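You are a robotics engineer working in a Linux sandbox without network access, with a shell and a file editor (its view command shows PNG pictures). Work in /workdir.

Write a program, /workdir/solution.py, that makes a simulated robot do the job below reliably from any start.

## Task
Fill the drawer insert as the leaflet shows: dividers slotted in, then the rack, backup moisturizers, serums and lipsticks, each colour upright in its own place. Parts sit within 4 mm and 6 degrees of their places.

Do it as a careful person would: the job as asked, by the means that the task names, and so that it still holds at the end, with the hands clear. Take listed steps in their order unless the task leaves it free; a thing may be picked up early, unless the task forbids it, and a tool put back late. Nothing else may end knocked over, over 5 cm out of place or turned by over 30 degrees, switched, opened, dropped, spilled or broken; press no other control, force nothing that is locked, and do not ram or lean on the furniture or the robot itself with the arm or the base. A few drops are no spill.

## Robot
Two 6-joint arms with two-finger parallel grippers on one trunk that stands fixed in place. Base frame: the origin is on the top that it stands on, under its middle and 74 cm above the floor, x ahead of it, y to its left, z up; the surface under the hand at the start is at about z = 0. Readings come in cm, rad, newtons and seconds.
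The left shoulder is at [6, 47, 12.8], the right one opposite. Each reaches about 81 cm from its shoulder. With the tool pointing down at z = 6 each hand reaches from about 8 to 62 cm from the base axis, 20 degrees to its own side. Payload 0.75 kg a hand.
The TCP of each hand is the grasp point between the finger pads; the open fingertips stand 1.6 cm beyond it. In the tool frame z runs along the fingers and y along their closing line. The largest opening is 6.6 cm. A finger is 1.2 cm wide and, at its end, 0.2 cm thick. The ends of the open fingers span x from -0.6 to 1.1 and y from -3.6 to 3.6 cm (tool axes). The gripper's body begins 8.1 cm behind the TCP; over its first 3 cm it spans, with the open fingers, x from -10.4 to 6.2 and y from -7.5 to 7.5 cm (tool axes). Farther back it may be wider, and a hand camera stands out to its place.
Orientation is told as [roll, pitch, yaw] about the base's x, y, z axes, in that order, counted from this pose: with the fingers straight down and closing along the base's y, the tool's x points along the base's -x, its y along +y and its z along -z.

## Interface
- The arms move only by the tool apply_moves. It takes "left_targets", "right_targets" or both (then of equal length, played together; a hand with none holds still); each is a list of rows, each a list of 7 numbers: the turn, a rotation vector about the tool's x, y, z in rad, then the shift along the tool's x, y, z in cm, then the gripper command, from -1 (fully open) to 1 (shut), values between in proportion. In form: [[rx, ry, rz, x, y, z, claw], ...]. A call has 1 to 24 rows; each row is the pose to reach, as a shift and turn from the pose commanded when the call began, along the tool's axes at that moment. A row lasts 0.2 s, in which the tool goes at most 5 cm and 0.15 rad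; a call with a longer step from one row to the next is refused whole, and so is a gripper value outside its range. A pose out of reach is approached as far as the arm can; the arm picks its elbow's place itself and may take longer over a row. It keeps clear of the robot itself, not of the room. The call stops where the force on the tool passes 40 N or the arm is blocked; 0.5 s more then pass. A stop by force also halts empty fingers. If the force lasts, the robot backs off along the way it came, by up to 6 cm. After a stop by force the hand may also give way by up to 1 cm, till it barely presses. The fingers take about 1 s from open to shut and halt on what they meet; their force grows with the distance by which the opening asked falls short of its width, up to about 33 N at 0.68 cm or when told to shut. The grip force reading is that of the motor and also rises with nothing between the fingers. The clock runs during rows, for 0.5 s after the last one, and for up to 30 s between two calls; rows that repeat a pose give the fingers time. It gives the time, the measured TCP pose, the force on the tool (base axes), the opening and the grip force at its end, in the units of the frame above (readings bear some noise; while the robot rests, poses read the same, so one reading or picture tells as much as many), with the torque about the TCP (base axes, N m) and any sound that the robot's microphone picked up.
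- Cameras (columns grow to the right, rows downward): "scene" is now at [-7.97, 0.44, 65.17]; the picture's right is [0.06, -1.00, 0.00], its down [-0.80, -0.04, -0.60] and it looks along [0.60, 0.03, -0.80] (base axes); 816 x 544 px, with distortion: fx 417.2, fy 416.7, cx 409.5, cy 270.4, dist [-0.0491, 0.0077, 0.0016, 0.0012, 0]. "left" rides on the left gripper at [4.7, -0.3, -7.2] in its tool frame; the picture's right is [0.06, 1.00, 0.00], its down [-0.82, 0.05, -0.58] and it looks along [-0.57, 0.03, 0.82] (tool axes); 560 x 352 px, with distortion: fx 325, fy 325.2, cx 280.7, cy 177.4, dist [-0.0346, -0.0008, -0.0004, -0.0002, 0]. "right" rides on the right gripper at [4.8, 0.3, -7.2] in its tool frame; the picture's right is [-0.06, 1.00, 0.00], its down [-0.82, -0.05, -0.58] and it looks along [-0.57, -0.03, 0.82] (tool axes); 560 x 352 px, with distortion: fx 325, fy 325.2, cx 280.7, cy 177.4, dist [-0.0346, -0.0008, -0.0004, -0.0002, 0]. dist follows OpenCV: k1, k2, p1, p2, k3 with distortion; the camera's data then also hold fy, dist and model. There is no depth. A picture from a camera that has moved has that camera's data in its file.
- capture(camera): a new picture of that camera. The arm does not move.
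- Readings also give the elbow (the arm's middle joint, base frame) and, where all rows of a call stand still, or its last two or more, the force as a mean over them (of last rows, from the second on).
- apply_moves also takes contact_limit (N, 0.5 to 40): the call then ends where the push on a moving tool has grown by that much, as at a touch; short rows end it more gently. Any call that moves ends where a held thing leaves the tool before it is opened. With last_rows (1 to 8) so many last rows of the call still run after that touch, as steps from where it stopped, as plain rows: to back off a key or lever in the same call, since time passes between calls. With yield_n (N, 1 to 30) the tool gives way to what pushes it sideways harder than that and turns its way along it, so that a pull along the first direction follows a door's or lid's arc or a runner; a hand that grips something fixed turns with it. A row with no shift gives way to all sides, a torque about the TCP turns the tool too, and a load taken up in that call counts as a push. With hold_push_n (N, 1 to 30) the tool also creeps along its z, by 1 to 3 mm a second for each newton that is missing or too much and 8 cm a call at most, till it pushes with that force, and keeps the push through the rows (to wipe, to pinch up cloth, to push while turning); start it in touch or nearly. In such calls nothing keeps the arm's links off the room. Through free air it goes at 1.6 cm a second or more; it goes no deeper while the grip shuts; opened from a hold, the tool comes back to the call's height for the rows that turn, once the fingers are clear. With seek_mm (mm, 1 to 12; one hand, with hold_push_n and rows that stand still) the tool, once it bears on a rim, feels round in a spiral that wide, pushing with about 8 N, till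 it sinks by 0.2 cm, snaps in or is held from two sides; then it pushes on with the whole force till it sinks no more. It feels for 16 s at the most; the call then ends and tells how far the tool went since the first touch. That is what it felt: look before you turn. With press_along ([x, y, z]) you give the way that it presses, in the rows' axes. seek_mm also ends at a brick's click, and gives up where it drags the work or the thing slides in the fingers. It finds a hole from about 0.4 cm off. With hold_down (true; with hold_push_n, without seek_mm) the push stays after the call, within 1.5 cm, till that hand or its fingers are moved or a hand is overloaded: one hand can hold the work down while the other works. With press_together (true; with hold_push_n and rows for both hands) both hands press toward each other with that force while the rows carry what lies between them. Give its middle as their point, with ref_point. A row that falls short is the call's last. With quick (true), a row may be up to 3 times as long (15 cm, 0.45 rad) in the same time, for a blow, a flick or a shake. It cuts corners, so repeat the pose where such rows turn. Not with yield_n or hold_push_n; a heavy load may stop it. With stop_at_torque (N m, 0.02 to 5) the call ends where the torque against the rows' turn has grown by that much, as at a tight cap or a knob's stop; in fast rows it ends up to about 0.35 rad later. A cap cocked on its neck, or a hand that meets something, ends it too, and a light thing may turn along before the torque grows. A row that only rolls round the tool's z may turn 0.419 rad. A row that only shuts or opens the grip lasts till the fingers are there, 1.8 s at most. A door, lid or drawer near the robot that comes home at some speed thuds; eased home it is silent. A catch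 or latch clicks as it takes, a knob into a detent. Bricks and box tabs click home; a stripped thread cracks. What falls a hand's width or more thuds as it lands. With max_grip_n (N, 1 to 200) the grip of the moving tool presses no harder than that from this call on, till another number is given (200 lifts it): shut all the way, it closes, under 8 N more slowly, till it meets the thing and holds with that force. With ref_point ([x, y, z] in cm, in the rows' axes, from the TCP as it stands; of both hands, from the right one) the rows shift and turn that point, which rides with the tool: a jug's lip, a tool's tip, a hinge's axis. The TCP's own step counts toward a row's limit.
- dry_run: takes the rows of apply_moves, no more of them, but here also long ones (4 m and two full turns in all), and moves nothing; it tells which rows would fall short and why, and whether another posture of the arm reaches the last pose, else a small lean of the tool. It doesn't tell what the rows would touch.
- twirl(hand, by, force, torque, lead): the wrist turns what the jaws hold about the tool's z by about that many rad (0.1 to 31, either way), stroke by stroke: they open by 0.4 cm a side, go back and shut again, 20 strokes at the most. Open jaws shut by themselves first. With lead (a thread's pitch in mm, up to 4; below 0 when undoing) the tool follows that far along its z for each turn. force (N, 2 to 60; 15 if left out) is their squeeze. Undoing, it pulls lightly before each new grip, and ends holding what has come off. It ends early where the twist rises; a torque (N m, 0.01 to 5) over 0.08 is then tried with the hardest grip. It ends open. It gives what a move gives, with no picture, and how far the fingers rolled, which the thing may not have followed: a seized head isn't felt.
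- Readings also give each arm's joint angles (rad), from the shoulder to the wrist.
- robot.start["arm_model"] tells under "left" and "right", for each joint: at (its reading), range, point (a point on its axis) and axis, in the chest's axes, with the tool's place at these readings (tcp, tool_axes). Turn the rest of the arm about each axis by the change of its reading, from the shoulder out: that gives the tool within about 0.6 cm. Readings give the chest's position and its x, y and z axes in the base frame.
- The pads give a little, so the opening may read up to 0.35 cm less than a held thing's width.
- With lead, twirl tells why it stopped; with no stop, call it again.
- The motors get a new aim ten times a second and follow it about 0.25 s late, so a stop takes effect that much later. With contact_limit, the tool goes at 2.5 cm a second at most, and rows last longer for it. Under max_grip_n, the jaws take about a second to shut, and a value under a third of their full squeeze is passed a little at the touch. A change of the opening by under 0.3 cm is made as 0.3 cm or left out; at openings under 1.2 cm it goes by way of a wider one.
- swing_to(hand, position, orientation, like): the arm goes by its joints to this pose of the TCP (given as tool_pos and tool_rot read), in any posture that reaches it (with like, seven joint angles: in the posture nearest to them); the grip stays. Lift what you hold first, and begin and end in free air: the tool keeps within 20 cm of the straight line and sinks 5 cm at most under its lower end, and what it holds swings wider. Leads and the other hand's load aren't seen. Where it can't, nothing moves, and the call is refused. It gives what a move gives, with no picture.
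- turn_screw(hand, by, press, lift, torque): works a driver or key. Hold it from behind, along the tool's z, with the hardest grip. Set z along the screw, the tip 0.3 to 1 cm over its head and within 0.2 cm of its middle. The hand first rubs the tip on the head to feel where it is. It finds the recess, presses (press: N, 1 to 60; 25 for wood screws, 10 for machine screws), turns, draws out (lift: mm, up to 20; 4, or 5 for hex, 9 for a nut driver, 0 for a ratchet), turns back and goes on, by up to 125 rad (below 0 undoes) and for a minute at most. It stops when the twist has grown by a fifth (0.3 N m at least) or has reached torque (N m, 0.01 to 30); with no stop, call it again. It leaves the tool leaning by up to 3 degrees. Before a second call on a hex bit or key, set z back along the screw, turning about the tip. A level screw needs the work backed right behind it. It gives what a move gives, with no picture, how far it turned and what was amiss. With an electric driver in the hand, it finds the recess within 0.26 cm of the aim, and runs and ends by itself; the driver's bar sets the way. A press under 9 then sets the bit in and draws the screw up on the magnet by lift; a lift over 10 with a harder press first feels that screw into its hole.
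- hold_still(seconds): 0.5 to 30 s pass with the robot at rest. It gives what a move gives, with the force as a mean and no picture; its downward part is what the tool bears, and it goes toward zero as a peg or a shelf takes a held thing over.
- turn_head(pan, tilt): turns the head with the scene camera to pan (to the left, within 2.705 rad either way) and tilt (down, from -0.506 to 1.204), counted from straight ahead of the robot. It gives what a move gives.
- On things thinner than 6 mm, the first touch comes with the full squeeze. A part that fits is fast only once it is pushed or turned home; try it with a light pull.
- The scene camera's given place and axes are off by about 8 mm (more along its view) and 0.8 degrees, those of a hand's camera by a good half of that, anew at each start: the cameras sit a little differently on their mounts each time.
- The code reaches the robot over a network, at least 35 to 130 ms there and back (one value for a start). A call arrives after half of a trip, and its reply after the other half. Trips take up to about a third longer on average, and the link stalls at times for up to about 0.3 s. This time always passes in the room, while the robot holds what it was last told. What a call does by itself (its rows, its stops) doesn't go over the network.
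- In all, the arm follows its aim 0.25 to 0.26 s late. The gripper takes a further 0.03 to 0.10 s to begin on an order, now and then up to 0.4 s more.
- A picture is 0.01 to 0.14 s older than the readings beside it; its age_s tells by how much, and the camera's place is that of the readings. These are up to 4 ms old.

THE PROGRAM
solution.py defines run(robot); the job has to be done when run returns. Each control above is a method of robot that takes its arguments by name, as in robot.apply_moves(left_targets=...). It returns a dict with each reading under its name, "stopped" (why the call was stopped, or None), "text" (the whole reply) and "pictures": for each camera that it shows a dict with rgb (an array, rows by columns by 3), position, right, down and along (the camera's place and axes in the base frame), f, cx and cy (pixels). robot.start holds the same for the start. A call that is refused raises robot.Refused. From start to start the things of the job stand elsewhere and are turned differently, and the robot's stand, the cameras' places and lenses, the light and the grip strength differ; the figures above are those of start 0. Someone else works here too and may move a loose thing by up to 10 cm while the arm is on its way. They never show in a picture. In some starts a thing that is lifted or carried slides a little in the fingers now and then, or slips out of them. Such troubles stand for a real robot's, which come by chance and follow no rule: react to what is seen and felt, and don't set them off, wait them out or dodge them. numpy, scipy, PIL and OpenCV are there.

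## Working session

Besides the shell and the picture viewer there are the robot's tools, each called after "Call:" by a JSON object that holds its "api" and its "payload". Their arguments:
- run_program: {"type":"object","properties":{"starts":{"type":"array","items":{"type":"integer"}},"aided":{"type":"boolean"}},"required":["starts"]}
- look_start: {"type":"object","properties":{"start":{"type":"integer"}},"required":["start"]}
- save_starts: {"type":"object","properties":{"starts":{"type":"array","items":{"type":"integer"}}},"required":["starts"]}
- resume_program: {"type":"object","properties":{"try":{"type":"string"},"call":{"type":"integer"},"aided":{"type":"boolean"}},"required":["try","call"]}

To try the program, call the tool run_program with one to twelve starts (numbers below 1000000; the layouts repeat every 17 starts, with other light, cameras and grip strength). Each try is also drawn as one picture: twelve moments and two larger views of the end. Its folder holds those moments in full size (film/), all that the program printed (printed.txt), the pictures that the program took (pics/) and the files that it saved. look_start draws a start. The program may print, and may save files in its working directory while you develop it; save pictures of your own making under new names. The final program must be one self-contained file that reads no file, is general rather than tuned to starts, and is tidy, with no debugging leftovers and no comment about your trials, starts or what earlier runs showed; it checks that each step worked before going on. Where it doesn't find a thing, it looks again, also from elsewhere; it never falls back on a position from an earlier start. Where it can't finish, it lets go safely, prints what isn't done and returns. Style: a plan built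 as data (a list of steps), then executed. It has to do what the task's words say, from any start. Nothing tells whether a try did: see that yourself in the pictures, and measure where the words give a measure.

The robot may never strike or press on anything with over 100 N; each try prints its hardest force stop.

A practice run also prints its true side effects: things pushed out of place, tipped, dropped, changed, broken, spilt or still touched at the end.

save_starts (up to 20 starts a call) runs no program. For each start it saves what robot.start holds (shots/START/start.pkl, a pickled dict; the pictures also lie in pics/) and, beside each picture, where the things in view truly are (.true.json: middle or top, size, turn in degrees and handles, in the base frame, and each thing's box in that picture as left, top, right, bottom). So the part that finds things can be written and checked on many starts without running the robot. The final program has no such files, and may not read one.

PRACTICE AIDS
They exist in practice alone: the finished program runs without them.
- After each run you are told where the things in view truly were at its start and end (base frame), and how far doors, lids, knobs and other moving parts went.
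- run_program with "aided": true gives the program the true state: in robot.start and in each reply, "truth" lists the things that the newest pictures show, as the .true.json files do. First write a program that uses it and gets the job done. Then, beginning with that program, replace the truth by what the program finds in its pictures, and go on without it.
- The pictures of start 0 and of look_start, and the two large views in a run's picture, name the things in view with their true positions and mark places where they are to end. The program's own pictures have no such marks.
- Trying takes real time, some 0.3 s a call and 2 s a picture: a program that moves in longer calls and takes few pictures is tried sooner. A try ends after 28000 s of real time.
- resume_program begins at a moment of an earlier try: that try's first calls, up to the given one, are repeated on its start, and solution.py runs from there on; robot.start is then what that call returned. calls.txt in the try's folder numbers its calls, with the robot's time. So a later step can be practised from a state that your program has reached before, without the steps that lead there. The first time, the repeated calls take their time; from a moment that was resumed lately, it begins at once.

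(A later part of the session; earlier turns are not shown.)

Call:
{"api": "run_program", "payload": {"starts": [0,19,20,26], "aided": true}}

```text
start 0: the program ran to its end; ended at 315 s after 203 calls; force stops 0; side effects: divider long is still touched; picture: runs/012_start0/film.png
truly, at the start (base frame, cm): drawer insert middle [39.7, 5.4, 2.8], turned -90.0 degrees; long divider middle [25.2, 5.4, 2.3], turned -90.0 degrees; long divider middle [21.8, 5.4, 2.3], turned -90.0 degrees; short divider middle [43.6, -14.1, 2.3], turned 0.0 degrees; short divider middle [43.6, -17.6, 2.3], turned 0.0 degrees; short divider middle [43.6, -21.1, 2.3], turned 0.0 degrees; backup moisturizer middle [35.3, 29.7, 3.3], turned -59.0 degrees; backup moisturizer middle [35.9, 39.2, 3.3], turned -147.0 degrees; backup moisturizer middle [42.0, 47.9, 3.3], turned -84.0 degrees; backup moisturizer middle [24.0, 45.5, 3.3], turned 75.0 degrees; face serum middle [11.9, 31.0, 1.8], turned 88.0 degrees; face serum middle [29.5, 25.4, 5.4], turned -83.0 degrees; face serum middle [34.6, 48.8, 5.4], turned -82.0 degrees; face serum middle [21.3, 38.8, 5.4], turned -89.0 degrees; lipstick rack middle [34.4, -38.0, 3.0], turned 30.0 degrees; lipstick middle [12.9, -0.7, 3.7], turned 45.0 degrees
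truly, at the end (base frame, cm): drawer insert middle [39.7, 5.3, 2.8], turned -90.0 degrees; long divider middle [42.4, 5.2, 6.8], turned -90.0 degrees; long divider middle [21.8, 5.4, 2.3], turned -90.0 degrees; short divider middle [43.6, -14.1, 2.3], turned 0.0 degrees; short divider middle [43.6, -17.6, 2.3], turned 0.0 degrees; short divider middle [43.6, -21.1, 2.3], turned 0.0 degrees; backup moisturizer middle [35.3, 29.7, 3.3], turned -59.0 degrees; backup moisturizer middle [35.9, 39.2, 3.3], turned -147.0 degrees; backup moisturizer middle [24.0, 45.5, 3.3], turned 75.0 degrees; face serum middle [11.9, 31.0, 1.8], turned 88.0 degrees; face serum middle [29.5, 25.4, 5.4], turned -83.0 degrees; face serum middle [34.6, 48.8, 5.4], turned -82.0 degrees; face serum middle [21.3, 38.8, 5.4], turned -89.0 degrees; lipstick rack middle [34.4, -38.0, 3.0], turned 30.0 degrees; lipstick middle [12.9, -0.7, 3.7], turned 45.0 degrees; lipstick middle [27.5, -18.0, 4.6], turned 55.0 degrees
missing []
long divider the long divider 1 does not go in
not placed ['rack', 'white jar', 'blue jar', 'pink jar', 'green jar', 'long divider 1', 'long divider 2', 'short divider 1', 'short divider 2', 'short divider 3', 'brown serum', 'black serum', 'yellow serum', 'teal serum', 'red lipstick', 'pink lipstick', 'orange lipstick', 'purple lipstick', 'black lipstick']

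start 19: the program ran to its end; ended at 542 s after 355 calls; force stops 0; side effects: divider short is still touched; picture: runs/012_start19/film.png
truly, at the start (base frame, cm): drawer insert middle [39.0, 5.2, 2.8], turned -90.0 degrees; long divider middle [24.5, 5.2, 2.3], turned -90.0 degrees; long divider middle [21.1, 5.2, 2.3], turned -90.0 degrees; short divider middle [43.0, -14.2, 2.3], turned 0.0 degrees; short divider middle [43.0, -17.7, 2.3], turned 0.0 degrees; short divider middle [43.0, -21.2, 2.3], turned 0.0 degrees; backup moisturizer middle [22.7, 48.4, 3.3], turned 40.0 degrees; backup moisturizer middle [44.4, 48.2, 3.3], turned 39.0 degrees; backup moisturizer middle [40.7, 37.5, 3.3], turned 136.0 degrees; backup moisturizer middle [46.3, 27.3, 3.3], turned -63.0 degrees; face serum middle [29.5, 40.4, 5.4], turned -72.0 degrees; face serum middle [36.2, 26.0, 5.4], turned 116.0 degrees; face serum middle [35.0, 48.3, 5.4], turned -111.0 degrees; face serum middle [19.5, 39.3, 5.4], turned 33.0 degrees; lipstick rack middle [36.4, -34.6, 3.0], turned 0.0 degrees; lipstick middle [24.3, -26.3, 4.6], turned -51.0 degrees
truly, at the end (base frame, cm): drawer insert middle [39.2, 5.1, 2.8], turned -90.0 degrees; long divider middle [42.0, 5.1, 3.2], turned -90.0 degrees; long divider middle [36.0, 5.0, 3.2], turned -90.0 degrees; short divider middle [41.7, -1.9, 7.4], turned 1.0 degrees; short divider middle [43.0, -17.7, 2.3], turned 0.0 degrees; short divider middle [43.0, -21.2, 2.3], turned 0.0 degrees; backup moisturizer middle [22.7, 48.4, 3.3], turned 40.0 degrees; backup moisturizer middle [44.4, 48.2, 3.3], turned 39.0 degrees; backup moisturizer middle [40.7, 37.5, 3.3], turned 136.0 degrees; backup moisturizer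 middle [46.3, 27.3, 3.3], turned -63.0 degrees; face serum middle [29.5, 40.4, 5.4], turned -72.0 degrees; face serum middle [36.2, 26.0, 5.4], turned 116.0 degrees; face serum middle [35.0, 48.3, 5.4], turned -111.0 degrees; face serum middle [19.5, 39.3, 5.4], turned 33.0 degrees; lipstick rack middle [36.4, -34.6, 3.0], turned 0.0 degrees; lipstick middle [24.3, -26.3, 4.6], turned -51.0 degrees
missing []
short divider the short divider 3 does not go in
not placed ['rack', 'white jar', 'blue jar', 'pink jar', 'green jar', 'short divider 1', 'short divider 2', 'short divider 3', 'brown serum', 'black serum', 'yellow serum', 'teal serum', 'red lipstick', 'pink lipstick', 'orange lipstick', 'purple lipstick', 'black lipstick']

start 20: the program ran to its end; ended at 497 s after 340 calls; force stops 0; side effects: divider short is still touched; divider long is still touched; picture: runs/012_start20/film.png
truly, at the start (base frame, cm): drawer insert middle [39.7, 5.4, 2.8], turned -90.0 degrees; long divider middle [25.2, 5.4, 2.3], turned -90.0 degrees; long divider middle [21.8, 5.4, 2.3], turned -90.0 degrees; short divider middle [43.6, -14.1, 2.3], turned 0.0 degrees; short divider middle [43.6, -17.6, 2.3], turned 0.0 degrees; short divider middle [43.6, -21.1, 2.3], turned 0.0 degrees; backup moisturizer middle [23.6, 47.8, 3.3], turned 9.0 degrees; backup moisturizer middle [37.7, 30.5, 3.3], turned 9.0 degrees; backup moisturizer middle [42.1, 47.6, 3.3], turned -87.0 degrees; backup moisturizer middle [41.1, 38.0, 3.3], turned -92.0 degrees; face serum middle [13.5, 26.3, 1.8], turned -91.0 degrees; face serum middle [44.3, 25.8, 5.4], turned 167.0 degrees; face serum middle [31.6, 44.8, 5.4], turned -118.0 degrees; face serum middle [15.7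, 18.8, 4.5], turned 167.0 degrees; lipstick rack middle [28.6, -36.0, 3.0], turned -6.0 degrees; lipstick middle [25.5, -21.5, 4.6], turned -10.0 degrees
truly, at the end (base frame, cm): drawer insert middle [39.8, 5.5, 2.7], turned -90.0 degrees; long divider middle [42.6, 5.4, 3.2], turned -90.0 degrees; long divider middle [36.3, 15.8, 5.3], turned -97.0 degrees; short divider middle [42.1, 12.4, 5.5], turned -1.0 degrees; short divider middle [43.6, -17.6, 2.3], turned 0.0 degrees; short divider middle [43.6, -21.1, 2.3], turned 0.0 degrees; backup moisturizer middle [23.6, 47.8, 3.3], turned 9.0 degrees; backup moisturizer middle [42.1, 47.6, 3.3], turned -87.0 degrees; backup moisturizer middle [41.1, 38.0, 3.3], turned -92.0 degrees; face serum middle [13.5, 26.3, 1.8], turned -91.0 degrees; face serum middle [44.3, 25.8, 5.4], turned 167.0 degrees; face serum middle [31.6, 44.8, 5.4], turned -118.0 degrees; face serum middle [15.7, 18.8, 4.5], turned 167.0 degrees; lipstick rack middle [28.6, -36.0, 3.0], turned -6.0 degrees; lipstick middle [25.5, -21.5, 4.6], turned -10.0 degrees; lipstick middle [36.2, -23.5, 4.6], turned 105.0 degrees
missing []
short divider the left arm was stopped: the arm fell short
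not placed ['rack', 'white jar', 'blue jar', 'pink jar', 'green jar', 'short divider 1', 'short divider 2', 'short divider 3', 'brown serum', 'black serum', 'yellow serum', 'teal serum', 'red lipstick', 'pink lipstick', 'orange lipstick', 'purple lipstick', 'black lipstick']

start 26: the program ran to its end; ended at 347 s after 220 calls; force stops 0; side effects: divider long is still touched; picture: runs/012_start26/film.png
truly, at the start (base frame, cm): drawer insert middle [39.7, 5.4, 2.8], turned -90.0 degrees; long divider middle [25.2, 5.4, 2.3], turned -90.0 degrees; long divider middle [21.8, 5.4, 2.3], turned -90.0 degrees; short divider middle [43.6, -14.1, 2.3], turned 0.0 degrees; short divider middle [43.6, -17.6, 2.3], turned 0.0 degrees; short divider middle [43.6, -21.1, 2.3], turned 0.0 degrees; backup moisturizer middle [37.9, 27.6, 3.3], turned -117.0 degrees; backup moisturizer middle [44.9, 40.1, 3.3], turned 79.0 degrees; backup moisturizer middle [45.3, 49.3, 3.3], turned -112.0 degrees; backup moisturizer middle [47.1, 27.4, 3.3], turned -63.0 degrees; face serum middle [21.5, 26.8, 5.4], turned 91.0 degrees; face serum middle [29.1, 26.6, 5.4], turned -102.0 degrees; face serum middle [37.2, 46.6, 5.4], turned -115.0 degrees; face serum middle [26.9, 43.7, 5.4], turned -11.0 degrees; lipstick rack middle [35.9, -38.0, 3.0], turned -166.0 degrees; lipstick middle [15.6, -7.6, 3.7], turned -6.0 degrees
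truly, at the end (base frame, cm): drawer insert middle [39.7, 5.4, 2.8], turned -90.0 degrees; long divider middle [41.7, 6.1, 8.2], turned -91.0 degrees; long divider middle [21.8, 5.4, 2.3], turned -90.0 degrees; short divider middle [43.6, -14.1, 2.3], turned 0.0 degrees; short divider middle [43.6, -17.6, 2.3], turned 0.0 degrees; short divider middle [43.6, -21.1, 2.3], turned 0.0 degrees; backup moisturizer middle [37.9, 27.6, 3.3], turned -117.0 degrees; backup moisturizer middle [44.9, 40.1, 3.3], turned 79.0 degrees; backup moisturizer middle [47.1, 27.4, 3.3], turned -63.0 degrees; face serum middle [21.5, 26.8, 5.4], turned 91.0 degrees; face serum middle [29.1, 26.6, 5.4], turned -102.0 degrees; face serum middle [37.2, 46.6, 5.4], turned -115.0 degrees; face serum middle [26.9, 43.7, 5.4], turned -11.0 degrees; lipstick rack middle [35.9, -38.0, 3.0], turned -166.0 degrees; lipstick middle [15.6, -7.6, 3.7], turned -6.0 degrees; lipstick middle [37.6, -24.0, 4.6], turned 30.0 degrees
missing []
long divider the long divider 2 does not go in
not placed ['rack', 'white jar', 'blue jar', 'pink jar', 'green jar', 'long divider 1', 'long divider 2', 'short divider 1', 'short divider 2', 'short divider 3', 'brown serum', 'black serum', 'yellow serum', 'teal serum', 'red lipstick', 'pink lipstick', 'orange lipstick', 'purple lipstick', 'black lipstick']
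```

```bash
cd /workdir; cat > dev/n.sh <<'E'
#!/bin/bash
# n.sh RUN FROM TO [grep -v pattern]
awk -v a=$2 -v b=$3 '{n=substr($1,2)+0} n>=a&&n<=b' /workdir/runs/$1/notes.txt | grep -v -E "\] (PIC|move|ATTEMPT${4:+|$4})" | sed 's/long divider /LD/g; s/short divider /SD/g;s/  */ /g; s/\[ /[/g; s/ \]/]/g; s/REPORT //; s/belief-truth/b-t/; s/ sd \[[^]]*\]//; s/off seat/off/; s/\([^0-9]\)0\./\1./g' | cut -c1-200
E
chmod +x dev/n.sh; dev/n.sh 012_start0 45 105; echo;  dev/n.sh 012_start26 45 100 SETTLE
```

```text
[45] SEARCH mat [35.59 5.217] .706
[45] SEARCH rack True [34.645 -38.064 3.298] tilt 1 sup .80 n 674 gain 1.37 [487. 345. 277.]
[45] SEARCH white jar True [35.576 29.622 3.39] tilt 0 sup .87 n 288 gain 1.97 [229. 95. 91. 85.]
[45] SEARCH blue jar True [36.131 39.128 3.378] tilt 0 sup .63 n 151 gain 1.92 [87. 45. 39. 36.]
[45] SEARCH pink jar True [42.152 47.741 3.446] tilt 1 sup .77 n 117 gain 1.79 [86. 56. 43. 37.]
[45] SEARCH green jar True [24.258 45.411 3.375] tilt 0 sup .74 n 158 gain 2.15 [104. 52. 50. 41.]
[45] SEARCH short holder True [43.976 -17.73 2.311] tilt 0 sup .78 n 499 gain .66 [271.]
[45] SEARCH SD1 True [43.891 -21.215 2.297] tilt 0 sup .81 n 154 gain .59 [85. 84. 83. 82. 77. 74. 74.]
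[45] SEARCH SD2 True [43.916 -14.294 2.331] tilt 0 sup .79 n 168 gain .37 [88. 84. 82. 76. 75. 74.]
[45] SEARCH SD3 True [43.914 -17.727 2.294] tilt 0 sup .79 n 144 gain .55 [76. 75. 74. 74.]
[45] SEARCH brown serum True [12.243 31.1 1.716] tilt 94 sup .77 n 58 gain 1.45 [40. 17.]
[45] SEARCH black serum True [29.736 25.363 5.424] tilt 0 sup .74 n 193 gain .86 [99. 16.]
[45] SEARCH yellow serum True [34.824 48.69 5.47] tilt 1 sup .70 n 107 gain 1.85 [62. 20. 6.]
[45] SEARCH teal serum True [21.502 38.76 5.433] tilt 0 sup .69 n 123 gain 1.46 [60.]
[45] SEARCH red lipstick True [13.19 -.81 3.711] tilt 0 sup .82 n 100 gain 1.93 [68.]
[45] SEARCH pink lipstick True [27.735 -18.116 4.617] tilt 0 sup .89 n 129 gain 1.90 [94.]
[45] SEARCH orange lipstick True [32.191 -11.324 4.604] tilt 0 sup .78 n 147 gain 1.73 [91.]
[45] SEARCH purple lipstick True [35.529 -23.121 4.617] tilt 0 sup .81 n 75 gain 2.05 [50.]
[45] SEARCH black lipstick True [31.079 -25.527 4.626] tilt 0 sup .88 n 79 gain 1.13 [51. 16. -5.]
[45] SEARCH WAY SD1 [570.9 548.3]
[45] SEARCH WAY SD2 [976.9 905.7]
[45] SEARCH WAY SD3 [702. 658.6]
[45] CHECKPOINT LD1 cpu 43.865
[45] MOVE LD1 4.762 4.762 ('left', array([-.66, . , 2.45]), array([42.745, 5.343, 1.643]))
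[48] WATCH LD1 .51(139)/.88(81) all .70 moved 2.735
[48] hover LD1 b-t [.01 .01 .05] true [25.2, 5.4, 2.3] -90.0 0 insert [39.7, 5.4, 2.8] -90.0
[49] SETTLE .26 2.324 [. . . . . .]
[50] SETTLE .204 .156 [1. -5. 4. -10. -6. 4.]
[51] SETTLE .034 .016 [2. -5. 2. -12. -4. 3.]
[52] REACHED [.034 .03 -.015 -.001 -. -.002]
[53] GRIPPED LD1 .31 [.045 .08 -.066 -.001 .002 .002]
[59] WATCH LD1 .62(136)/.67(140)/.64(91) all .69 moved 2.521
[59] above LD1 off [.21 -.09 4.3] [-.4 -.5 -.1] b-t [.08 -.07 .01] true [42.6, 5.4, 7.4] -90.0 0 insert [39.7, 5.4, 2.8] -90.0
[59] SETTLE .317 1.048 [1. -2. 1. -6. -2. 2.]
[60] SETTLE .182 .392 [-. -9. 7. -9. -8. -1.]
[61] SETTLE .106 .043 [1. -12. 12. -11. -10. -1.]
[62] SETTLE .092 .133 [1. -11. 12. -11. -10. -1.]
[63] SETTLE .154 .105 [1. -11. 11. -10. -7. -.]
[67] WATCH LD1 .65(138)/.64(156)/.63(90) all .69 moved 1.406
[67] above LD1 off [.15 -.13 3.86] [2.1 -.4 .2] b-t [.12 .03 -.04] true [42.5, 5.2, 7.0] -90.0 2 insert [39.7, 5.4, 2.8] -90.0
[67] SETTLE .311 .026 [1. -11. 12. -10. -8. -.]
[68] SETTLE .1 .052 [1. -12. 13. -10. -8. 1.]
[69] SETTLE .038 .136 [1. -12. 12. -11. -8. 1.]
[70] DOWN [.022 -.042 -.04 -.007 .002 .002] [18.7 -20.6 .4]
[73] WATCH LD1 .62(133)/.64(158)/.63(87) all .68 moved 1.645
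[73] down LD1 off [.11 -.55 2.15] [-3.2 -.3 .4] b-t [.08 -.07 .06] true [42.5, 5.0, 5.2] -90.0 3 insert [39.7, 5.4, 2.8] -90.0
[73] AGAIN
[77] WATCH LD1 .62(136)/.64(147)/.57(92) all .68 moved .935
[77] down LD1 off [-. -.22 4.06] [. -. -.1] b-t [.07 -.01 -.03] true [42.4, 5.2, 7.2] -90.0 1 insert [39.7, 5.4, 2.8] -90.0
[77] SETTLE .349 .703 [1. -12. 12. -11. -8. 1.]
[78] SETTLE .114 .081 [1. -9. 7. -10. -2. -3.]
[79] SETTLE .055 .025 [1. -9. 7. -10. -2. -1.]
[82] WATCH LD1 .63(135)/.62(156)/.59(92) all .68 moved .875
[82] above LD1 off [.08 -.09 3.82] [2.1 -.2 .2] b-t [.06 -.03 .03] true [42.5, 5.3, 6.9] -90.0 2 insert [39.7, 5.4, 2.8] -90.0
[82] SETTLE .244 .056 [1. -9. 7. -10. -2. -1.]
[83] SETTLE .19 .184 [1. -10. 6. -10. -4. .]
[84] SETTLE .108 .165 [1. -11. 10. -10. -6. 1.]
[85] SETTLE .076 .062 [1. -10. 9. -9. -6. 2.]
[86] DOWN [.069 -.044 -.053 -.001 -.001 .003] [20.4 -23. .4]
[89] WATCH LD1 .63(135)/.65(155)/.61(92) all .69 moved 1.63
[89] down LD1 off [.11 -.56 2.14] [-3.2 -.2 .4] b-t [.08 -.08 .04] true [42.5, 5.0, 5.2] -90.0 3 insert [39.7, 5.4, 2.8] -90.0
[89] AGAIN
[93] WATCH LD1 .60(135)/.66(152)/.65(91) all .70 moved .685
[93] down LD1 off [.11 -.18 4.05] [-.1 -.1 -.1] b-t [.08 .03 -.04] true [42.5, 5.2, 7.2] -90.0 1 insert [39.7, 5.4, 2.8] -90.0
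[93] SETTLE .306 .722 [1. -10. 9. -9. -6. 2.]
[94] SETTLE .123 .107 [1. -12. 12. -6. -6. 3.]
[95] SETTLE .208 .497 [1. -19. 19. -8. -14. 3.]
[96] SETTLE .163 .28 [1. -19. 22. -10. -15. 2.]
[97] SETTLE .126 .05 [1. -22. 30. -10. -19. 1.]
[101] WATCH LD1 .61(135)/.63(152)/.63(92) all .68 moved 1.116
[101] above LD1 off [.2 -.07 3.82] [2.1 -. -.] b-t [.08 -.01 .03] true [42.6, 5.3, 6.9] -90.0 2 insert [39.7, 5.4, 2.8] -90.0
[101] SETTLE .221 .038 [1. -22. 30. -10. -19. .]
[102] SETTLE .158 .301 [1. -22. 26. -9. -18. .]
[103] SETTLE .097 .381 [. -18. 21. -9. -14. -.]
[104] SETTLE .136 .158 [. -16. 19. -10. -12. .]
[105] SETTLE .025 .048 [. -15. 17. -10. -10. 1.]

[45] SEARCH mat [35.308 4.842] .767
[45] SEARCH rack True [35.632 -38.5 3.242] tilt 0 sup .85 n 550 gain 1.28 [434. 320. 254.]
[45] SEARCH white jar True [38.148 27.155 3.377] tilt 0 sup .87 n 208 gain 1.60 [163. 74. 70. 68.]
[45] SEARCH blue jar True [45.282 39.691 3.367] tilt 0 sup .80 n 172 gain 1.90 [128. 39. 39. 37.]
[45] SEARCH pink jar True [45.79 48.914 3.308] tilt 1 sup .79 n 119 gain 1.54 [86. 48. 44. 26.]
[45] SEARCH green jar True [47.316 26.905 3.379] tilt 0 sup .73 n 191 gain 1.18 [114. 54. 43. 41.]
[45] SEARCH short holder True [43.555 -18.173 2.311] tilt 0 sup .75 n 514 gain .66 [266.]
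[45] SEARCH SD1 True [43.452 -18.172 2.303] tilt 0 sup .84 n 150 gain .75 [89. 85. 83. 83. 82. 82. 76.]
[45] SEARCH SD2 True [43.463 -14.732 2.318] tilt 0 sup .80 n 171 gain .54 [93. 84. 84. 83. 76. 76.]
[45] SEARCH SD3 True [43.539 -21.698 2.292] tilt 0 sup .74 n 156 gain .66 [76. 75. 75. 75.]
[45] SEARCH brown serum True [21.599 26.534 5.444] tilt 0 sup .59 n 281 gain .75 [94.]
[45] SEARCH black serum True [29.184 26.262 5.413] tilt 0 sup .74 n 170 gain 1.15 [92. -1. -6.]
[45] SEARCH yellow serum True [37.377 46.138 5.437] tilt 0 sup .71 n 111 gain 1.73 [64. 12.]
[45] SEARCH teal serum True [27.07 43.314 5.44] tilt 0 sup .68 n 118 gain 1.38 [58.]
[45] SEARCH red lipstick True [15.516 -7.971 3.714] tilt 0 sup .82 n 101 gain 1.82 [68.]
[45] SEARCH pink lipstick True [37.321 -24.583 4.619] tilt 0 sup .82 n 74 gain 1.94 [49.]
[45] SEARCH orange lipstick True [26.194 -12.952 4.62] tilt 0 sup .88 n 141 gain 1.51 [99.]
[45] SEARCH purple lipstick True [32.069 -29.592 4.625] tilt 0 sup .81 n 148 gain 1.72 [90.]
[45] SEARCH black lipstick True [25.862 -27.83 4.623] tilt 0 sup .83 n 172 gain 1.14 [101. 37. 29. 14.]
[45] SEARCH WAY SD1 [720.4 688.]
[45] SEARCH WAY SD2 [757.7 684.1]
[45] SEARCH WAY SD3 [429.3 464.5]
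[45] CHECKPOINT LD2 cpu 44.381
[45] MOVE LD2 4.841 4.841 ('left', array([-.66, . , 2.45]), array([42.377, 4.886, 1.665]))
[48] WATCH LD2 .89(327)/.86(87) all .80 moved 2.309
[48] hover LD2 b-t [.02 .12 .04] true [25.2, 5.4, 2.3] -90.0 0 insert [39.7, 5.4, 2.8] -90.0
[51] REACHED [.02 -.03 -.017 .003 -.004 .001]
[52] GRIPPED LD2 .34 [.053 .068 -.117 .004 -.002 .001]
[58] WATCH LD2 .53(137)/.79(137)/.64(97) all .71 moved 2.657
[58] above LD2 off [-.02 .03 3.92] [-.2 -.2 .1] b-t [.05 .02 .03] true [42.4, 5.4, 7.0] -90.0 0 insert [39.7, 5.4, 2.8] -90.0
[64] WATCH LD2 .52(134)/.80(139)/.63(97) all .70 moved 1.808
[64] above LD2 off [-.01 -.06 3.95] [1.3 -.3 .1] b-t [.06 -.01 .06] true [42.4, 5.3, 7.0] -90.0 2 insert [39.7, 5.4, 2.8] -90.0
[67] DOWN [-.067 -.028 -.029 -.001 .003 .002] [16.2 -20.2 .8]
[70] WATCH LD2 .56(134)/.79(140)/.65(96) all .70 moved 1.826
[70] down LD2 off [-.13 -.47 2.14] [-3.4 .1 .1] b-t [-.06 -.1 .05] true [42.4, 5.1, 5.2] -90.0 4 insert [39.7, 5.4, 2.8] -90.0
[70] AGAIN
[74] WATCH LD2 .52(135)/.80(140)/.65(100) all .72 moved .888
[74] down LD2 off [-.14 -.14 4.11] [-.4 -.1 .2] b-t [.03 -.06 .02] true [42.3, 5.3, 7.2] -90.0 1 insert [39.7, 5.4, 2.8] -90.0
[81] WATCH LD2 .53(134)/.80(143)/.62(98) all .71 moved 2.69
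[81] above LD2 off [-.08 .04 3.88] [2.1 . .2] b-t [.1 -.04 .29] true [42.3, 5.4, 6.7] -90.0 3 insert [39.7, 5.4, 2.8] -90.0
[86] DOWN [.104 -.057 -.055 -. .002 .] [19.4 -23.7 .6]
[89] WATCH LD2 .59(133)/.78(142)/.65(96) all .70 moved 1.995
[89] down LD2 off [.01 -.49 2.05] [-3.7 .1 .2] b-t [-.02 -.03 .06] true [42.5, 5.0, 5.1] -90.0 4 insert [39.7, 5.4, 2.8] -90.0
[89] AGAIN
[93] WATCH LD2 .51(134)/.78(132)/.68(98) all .70 moved 1.356
[93] down LD2 off [.14 -.37 4.46] [-1. -.5 -.2] b-t [-. -.07 .07] true [42.6, 5.1, 7.5] -90.0 1 insert [39.7, 5.4, 2.8] -90.0
```

```bash
cd /workdir; wc -l src/*.py dev/*.py; ls runs | tail -20
```

```text
   110 src/a_geometry.py
   231 src/b_models.py
    78 src/b_parts.py
    39 src/b_r_things.py
    98 src/c_beliefs.py
   243 src/d_vision.py
   193 src/e_finding.py
   111 src/f_hand.py
   143 src/g_arm.py
   224 src/h_world.py
   134 src/i_motion.py
    69 src/j_survey.py
    30 src/k_a_places.py
   138 src/k_grasps.py
   183 src/l_skills.py
    36 src/m_plan.py
    52 dev/base0.py
     6 dev/build.py
    27 dev/bundle.py
    28 dev/calib_insert.py
    45 dev/calib_insert2.py
    14 dev/camposes.py
    54 dev/debug.py
    37 dev/fingers.py
    88 dev/lib.py
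    15 dev/mont.py
    18 dev/plot.py
    17 dev/replay.py
    25 dev/rerun.py
    64 dev/shapes.py
    21 dev/t1.py
    15 dev/t10.py
    18 dev/t11.py
    12 dev/t12.py
    22 dev/t13.py
    21 dev/t14.py
    13 dev/t15.py
    11 dev/t16.py
    30 dev/t17.py
    28 dev/t18.py
     7 dev/t19.py
    16 dev/t2.py
     8 dev/t20.py
    14 dev/t21.py
    15 dev/t22.py
    13 dev/t23.py
     5 dev/t24.py
    12 dev/t25.py
    23 dev/t26.py
    28 dev/t27.py
    32 dev/t28.py
    23 dev/t3.py
    17 dev/t30.py
    15 dev/t31.py
    21 dev/t32.py
    38 dev/t33.py
    17 dev/t34.py
    11 dev/t4.py
    15 dev/t5.py
    11 dev/t6.py
     8 dev/t7.py
     9 dev/t8.py
    17 dev/t9.py
    12 dev/x_all.py
    30 dev/x_collect.py
    10 dev/x_long.py
    15 dev/x_noise.py
     3 dev/x_survey.py
  3186 total
008_start8
009_start18
009_start19
009_start20
009_start21
009_start22
009_start23
009_start24
009_start26
009_start29
009_start30
009_start32
010_start1
010_start19
010_start2
011_start3
012_start0
012_start19
012_start20
012_start26
```

```bash
cd /workdir; cat src/l_skills.py src/m_plan.py
```

```text
# ----------------------------------------------------------------------------
# Watching the work
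# ----------------------------------------------------------------------------

STIRRED = spread((0.12, 0.12, 0.02), (0.002, 0.002, 0.008))
SLID = spread((0.12, 0.01, 0.12), (0.004, 0.025, 0.002))
WATCH_POSTS = list(product((27.0, 33.0, 39.0), (0.6, 0.85, 1.1), (-1.0, -0.5, 0.0, 0.5)))


def sight(arm, q, points, scene):
    """How well the hand's camera would see these points."""
    camera = arm.tool_at(q) @ arm.camera.local
    x, y, z = apply(inverse(camera), points).T
    reach = np.linalg.norm(points - camera[:3, 3], axis=1)
    depth = cast(scene + arm.parts(q), camera[:3, 3], unit(points - camera[:3, 3]))[0]
    return float(np.sum(((np.abs(x) < 0.8 * z) & (np.abs(y) < 0.5 * z) & (depth > reach - 0.3)) / np.sqrt(reach)))


def post_watcher(world, worker, tool, corridor):
    """Puts the other hand where it sees the held thing well at this pose of the tool, clear of the worker's corridor."""
    watcher, thing, taken = world.other(worker), worker.load, Sweep(worker, corridor)
    T, side = tool @ thing.local, np.sign(SHOULDERS[worker.side][1])
    points = apply(T, thing.shape.skin(1.5))
    scene = [Placed(t.shape, T if t is thing else t.T) for t in world.known([world.mat])] + worker.parts(worker.solve(tool))
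    posts = [q for distance, tilt, turn in WATCH_POSTS
             for q in islice(viewpoints(world, watcher, apply(T, thing.shape.middle), distance, tilt, turn * side), 1)]
    posts = [q for q in [watcher.q] + posts if taken.distance(watcher, [q]) > ARM_GAP]
    for q in sorted(posts, key=lambda q: -sight(watcher, q, points, scene) * (1.2 if q is watcher.q else 1.0))[:4]:
        if q is watcher.q:
            return
        path = route(world, watcher, q)
        if Sweep(worker, [worker.q]).distance(watcher, path) > ARM_GAP:
            return watcher.follow(path)


def nearby(world, thing):
    return [t for t in world.known([world.mat]) if norm(t.middle - thing.middle) < 4.0 + t.shape.radius]


# ----------------------------------------------------------------------------
# Picking up and setting down
# ----------------------------------------------------------------------------

HOVER, BRINK = 5.0, 2.4


def corners(thing):
    """The corners of a thing's underside, or its middle if it is round."""
    if not KINDS[thing.kind].turns:
        return np.array([0 * UP, 0.5 * thing.shape.high[2] * UP])
    return np.array(list(product(*zip(thing.shape.low[:2], thing.shape.high[:2]), [0.0])))


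def stray(points, T, goal):
    """How far points of a thing are from where they are at the goal: across at most, and each in height."""
    miss = apply(T, points) - apply(goal, points)
    return np.linalg.norm(miss[:, :2], axis=1).max(), miss[:, 2]


def settle(arm, tool, points, bound, learns=(0.8, 0.5, 0.4, 0.3, 0.3)):
    """Brings the tool to a pose, again and again until these points of it are within a bound. Tells if it had to move."""
    for count, learn in enumerate(learns):
        across, heights = stray(points, arm.tool.T, tool)
        note('SETTLE', across, np.abs(heights).max(), (1000 * arm.sag).round())  #DBG
        if across < bound and np.abs(heights).max() < 0.12 + bound:
            break
        arm.approach(tool, learn)
    return count > 0


def pick(world, move, thing):
    arm, grip, tips = move.arm, GRIPS[thing.kind], TIP[None, :3, 3]
    thing.relabel(move.start)
    arm.claw = -1.0
    q = arm.solve(thing.T @ move.grasp)
    travel(world, arm, raised(arm, q, HOVER), [q])
    world.weigh(world.look(arm.side, 'scene'), thing, nearby(world, thing), [(thing.T, STIRRED)])
    report(world, 'hover', thing)  #DBG
    arm.set_gap(grip.opening)
    settle(arm, shifted(thing.T @ move.grasp, BRINK * UP), tips, 0.15)
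    arm.follow(arm.line(thing.T @ move.grasp, 0.6))
    note('REACHED', offset(arm.tool.T, thing.T @ move.grasp))  #DBG
    arm.set_gap(0.0)
    note('GRIPPED', thing.name, arm.gap, offset(arm.tool.T, thing.T @ move.grasp))  #DBG
    if abs(arm.gap - grip.width + 0.15) > 0.3:
        arm.set_gap(grip.opening)
        raise Trouble(f'the fingers missed the {thing.name}')
    take_hold(world, arm, thing, move.grasp)
    arm.follow(arm.line(shifted(arm.tool.T, LIFT * UP), 1.0))


def take_hold(world, arm, thing, grasp):
    """The fingers have drawn the thing into their middle and turned it square to them."""
    thing.attach(arm.tool)
    arm.load = thing
    spot = apply(inverse(thing.local), TIP[:3, 3]) * [1.0, 0.0, 1.0]
    thing.loosen(spread((0.04, 0.3, 0.04), (0.05, 0.01, 0.05)))
    square = offset(pose(R=grasp[:3, :3].T), thing.local)
    J = np.zeros((3, len(world.beliefs.cov)))
    J[:, thing.slot] = lever(thing.local[:3, :3] @ spot)[[1, 3, 5]]
    world.beliefs.observe(J, np.array([-apply(thing.local, spot)[1], square[3], square[5]]), np.diag([0.04, 0.012, 0.008]) ** 2)


# The ways in: from just above the walls, each pose is a shift along the thing, a height over the entry and a dip of its front end.
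WAYS_IN = {'long divider': [(-0.12, 0.95, 0.035), (-0.12, -0.15, 0.035), (0.22, -0.2, 0.035), (0.2, -0.8, 0.0)],
           'short divider': [(-0.08, 0.5, 0.0), (-0.08, -0.5, 0.0), (0.02, -0.9, 0.0)]}
PLAIN_WAY_IN = [(0.0, 0.5, 0.0), (0.0, -0.9, 0.0)]
SEARCH = [(0.0, 0.0)] * 2 + [(0.0, 0.1), (0.0, -0.1), (0.1, 0.0), (-0.1, 0.0), (0.0, 0.2), (0.0, -0.2)]
TOLERANCES = {'long divider': 0.09, 'short divider': 0.08, 'rack': 0.08, 'lipstick': 0.12}


class Placing:
    """Sets the thing that an arm holds into a place."""

    def __init__(self, world, arm, place):
        self.world, self.arm, self.place, self.thing = world, arm, place, arm.load
        self.grip = GRIPS[self.thing.kind]
        self.way = WAYS_IN.get(self.thing.kind, PLAIN_WAY_IN) if place.entry else [(0.0, 0.8, 0.0)]

    def tool(self, along, height, dip=0.0, aside=(0.0, 0.0)):
        T = self.place.at(self.place.entry + height) @ pose((along + aside[0], aside[1], 0.0), rot_y(dip))
        return T @ inverse(self.thing.local)

    def look(self, doubt, touched=False):
        """Returns how high the thing's corners are above their seat."""
        if touched and self.place.entry:
            self.world.insert.loosen(STIRRED)
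        views = self.world.look(self.arm.side, self.world.other(self.arm).side, 'scene')
        self.world.weigh(views, self.thing, nearby(self.world, self.thing), [(self.thing.T, doubt)])
        report(self.world, 'down' if touched else 'above', self.thing, self.place.base, self.place.seat)  #DBG
        return stray(corners(self.thing), self.thing.T, self.place.at(0.0))[1]

    def slide(self, tools):
        path, start = [], self.arm.tool.T
        for tool in tools:
            path, start = path + self.arm.line(tool, 0.3, start), tool
        self.arm.follow(path)
        note('DOWN', offset(self.arm.tool.T, tool), self.arm.force)  #DBG

    def line_up(self, aside):
        points = apply(self.thing.local, corners(self.thing))
        bound = TOLERANCES.get(self.thing.kind, 0.14) if self.place.entry else 0.4
        if settle(self.arm, self.tool(*self.way[0], aside), points, bound) and self.place.entry:
            self.look(0.1 * SLID)
            settle(self.arm, self.tool(*self.way[0], aside), points, bound, (0.3,) * 5)

    def enter(self, aside):
        """One try at getting it in. Tells whether it is down on its seat."""
        self.line_up(aside)
        if self.place.entry:
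            self.slide([self.tool(*step, aside) for step in self.way[1:]])
            if self.look(4 * SLID, True).max() > self.place.entry - 0.35:
                return False
        self.slide([self.tool(0.0, self.grip.drop - self.place.entry - 0.05)])
        return self.look(4 * SLID, True).max() < self.grip.drop + 0.6

    def carry(self):
        arm, above = self.arm, self.arm.solve(self.tool(0.0, 1.3))
        corridor = [raised(arm, above, 3.0), above, arm.solve(self.tool(0.0, -self.place.entry))]
        travel(self.world, arm, above, corridor)
        post_watcher(self.world, arm, self.tool(0.0, 0.0), corridor)
        self.look(SLID)

    def let_go(self):
        arm, thing = self.arm, self.thing
        arm.set_gap(self.grip.opening)
        arm.load = None
        thing.attach(self.place.base)
        arm.follow(arm.line(shifted(arm.tool.T, (LIFT + 1.0) * UP), 1.0))
        views = self.world.look(arm.side, self.world.other(arm).side, 'scene')
        fallen = pose(np.r_[thing.T[:2, 3], self.place.at(0.0)[2, 3]], self.place.at(0.0)[:3, :3])
        self.world.weigh(views, thing, nearby(self.world, thing), [(fallen, spread((0.15, 0.15, 0.08), 0.01))])
        report(self.world, 'left', thing, self.place.base, self.place.seat)  #DBG

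    def run(self):
        self.carry()
        for aside in SEARCH:
            if self.enter(aside):
                return self.let_go()
            note('AGAIN')  #DBG
            self.arm.follow(self.arm.line(self.tool(0.0, 1.2), 0.8))
            self.look(4 * SLID, True)
        raise Trouble(f'the {self.thing.name} does not go in')
# ----------------------------------------------------------------------------
# The job
# ----------------------------------------------------------------------------

# A step puts one of the parts whose names begin with part into a place.
Step = namedtuple('Step', 'part place')


def make_plan(world):
    plan = [Step('long divider', in_insert(world, x, 0.0, ACROSS)) for x in LONG_GROOVES]
    plan += [Step('short divider', place) for place in short_divider_places(world)]
    plan += [Step('rack', in_insert(world, RACK_ROW, 0.0, ACROSS))]
    for colours, kind, row in ((JARS, 'jar', JAR_ROW), (SERUMS, 'serum', SERUM_ROW)):
        plan += [Step(f'{colour} {kind}', in_insert(world, row, y)) for colour, y in zip(colours, CELLS)][::-1]
    return plan + [Step(f'{colour} lipstick', in_rack(world, 2 - k)) for k, colour in enumerate(LIPSTICKS)]


def sits(thing, place):
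    """Whether a thing is in a place, with a margin on what the job allows."""
    misses = [offset(thing.T, T) for T in like_poses(thing, place.at(0.0))]
    tilt = angle_between(thing.T[:3, 2], place.at(0.0)[:3, 2])
    return norm(thing.middle - apply(place.at(0.0), thing.shape.middle)) < 0.32 and tilt < 0.08 and (not KINDS[thing.kind].turns or min(norm(m[3:]) for m in misses) < 0.08)


def do_step(world, step):
    parts = [t for t in world.known() if t.name.startswith(step.part) and not t.placed]
    thing = min(parts, key=lambda t: norm(t.middle - step.place.at(0.0)[:3, 3]))
    checkpoint(world, thing.name)  #DBG
    for _ in range(4):
        move = Planner(world, thing).first_move(step.place, stops(world, thing))
        pick(world, move, thing)
        Placing(world, move.arm, move.place).run()
        if sits(thing, step.place):
            thing.placed = True
            thing.relabel(min(like_poses(thing, thing.T), key=lambda T: norm(offset(T, step.place.at(0.0)))))
            return
```

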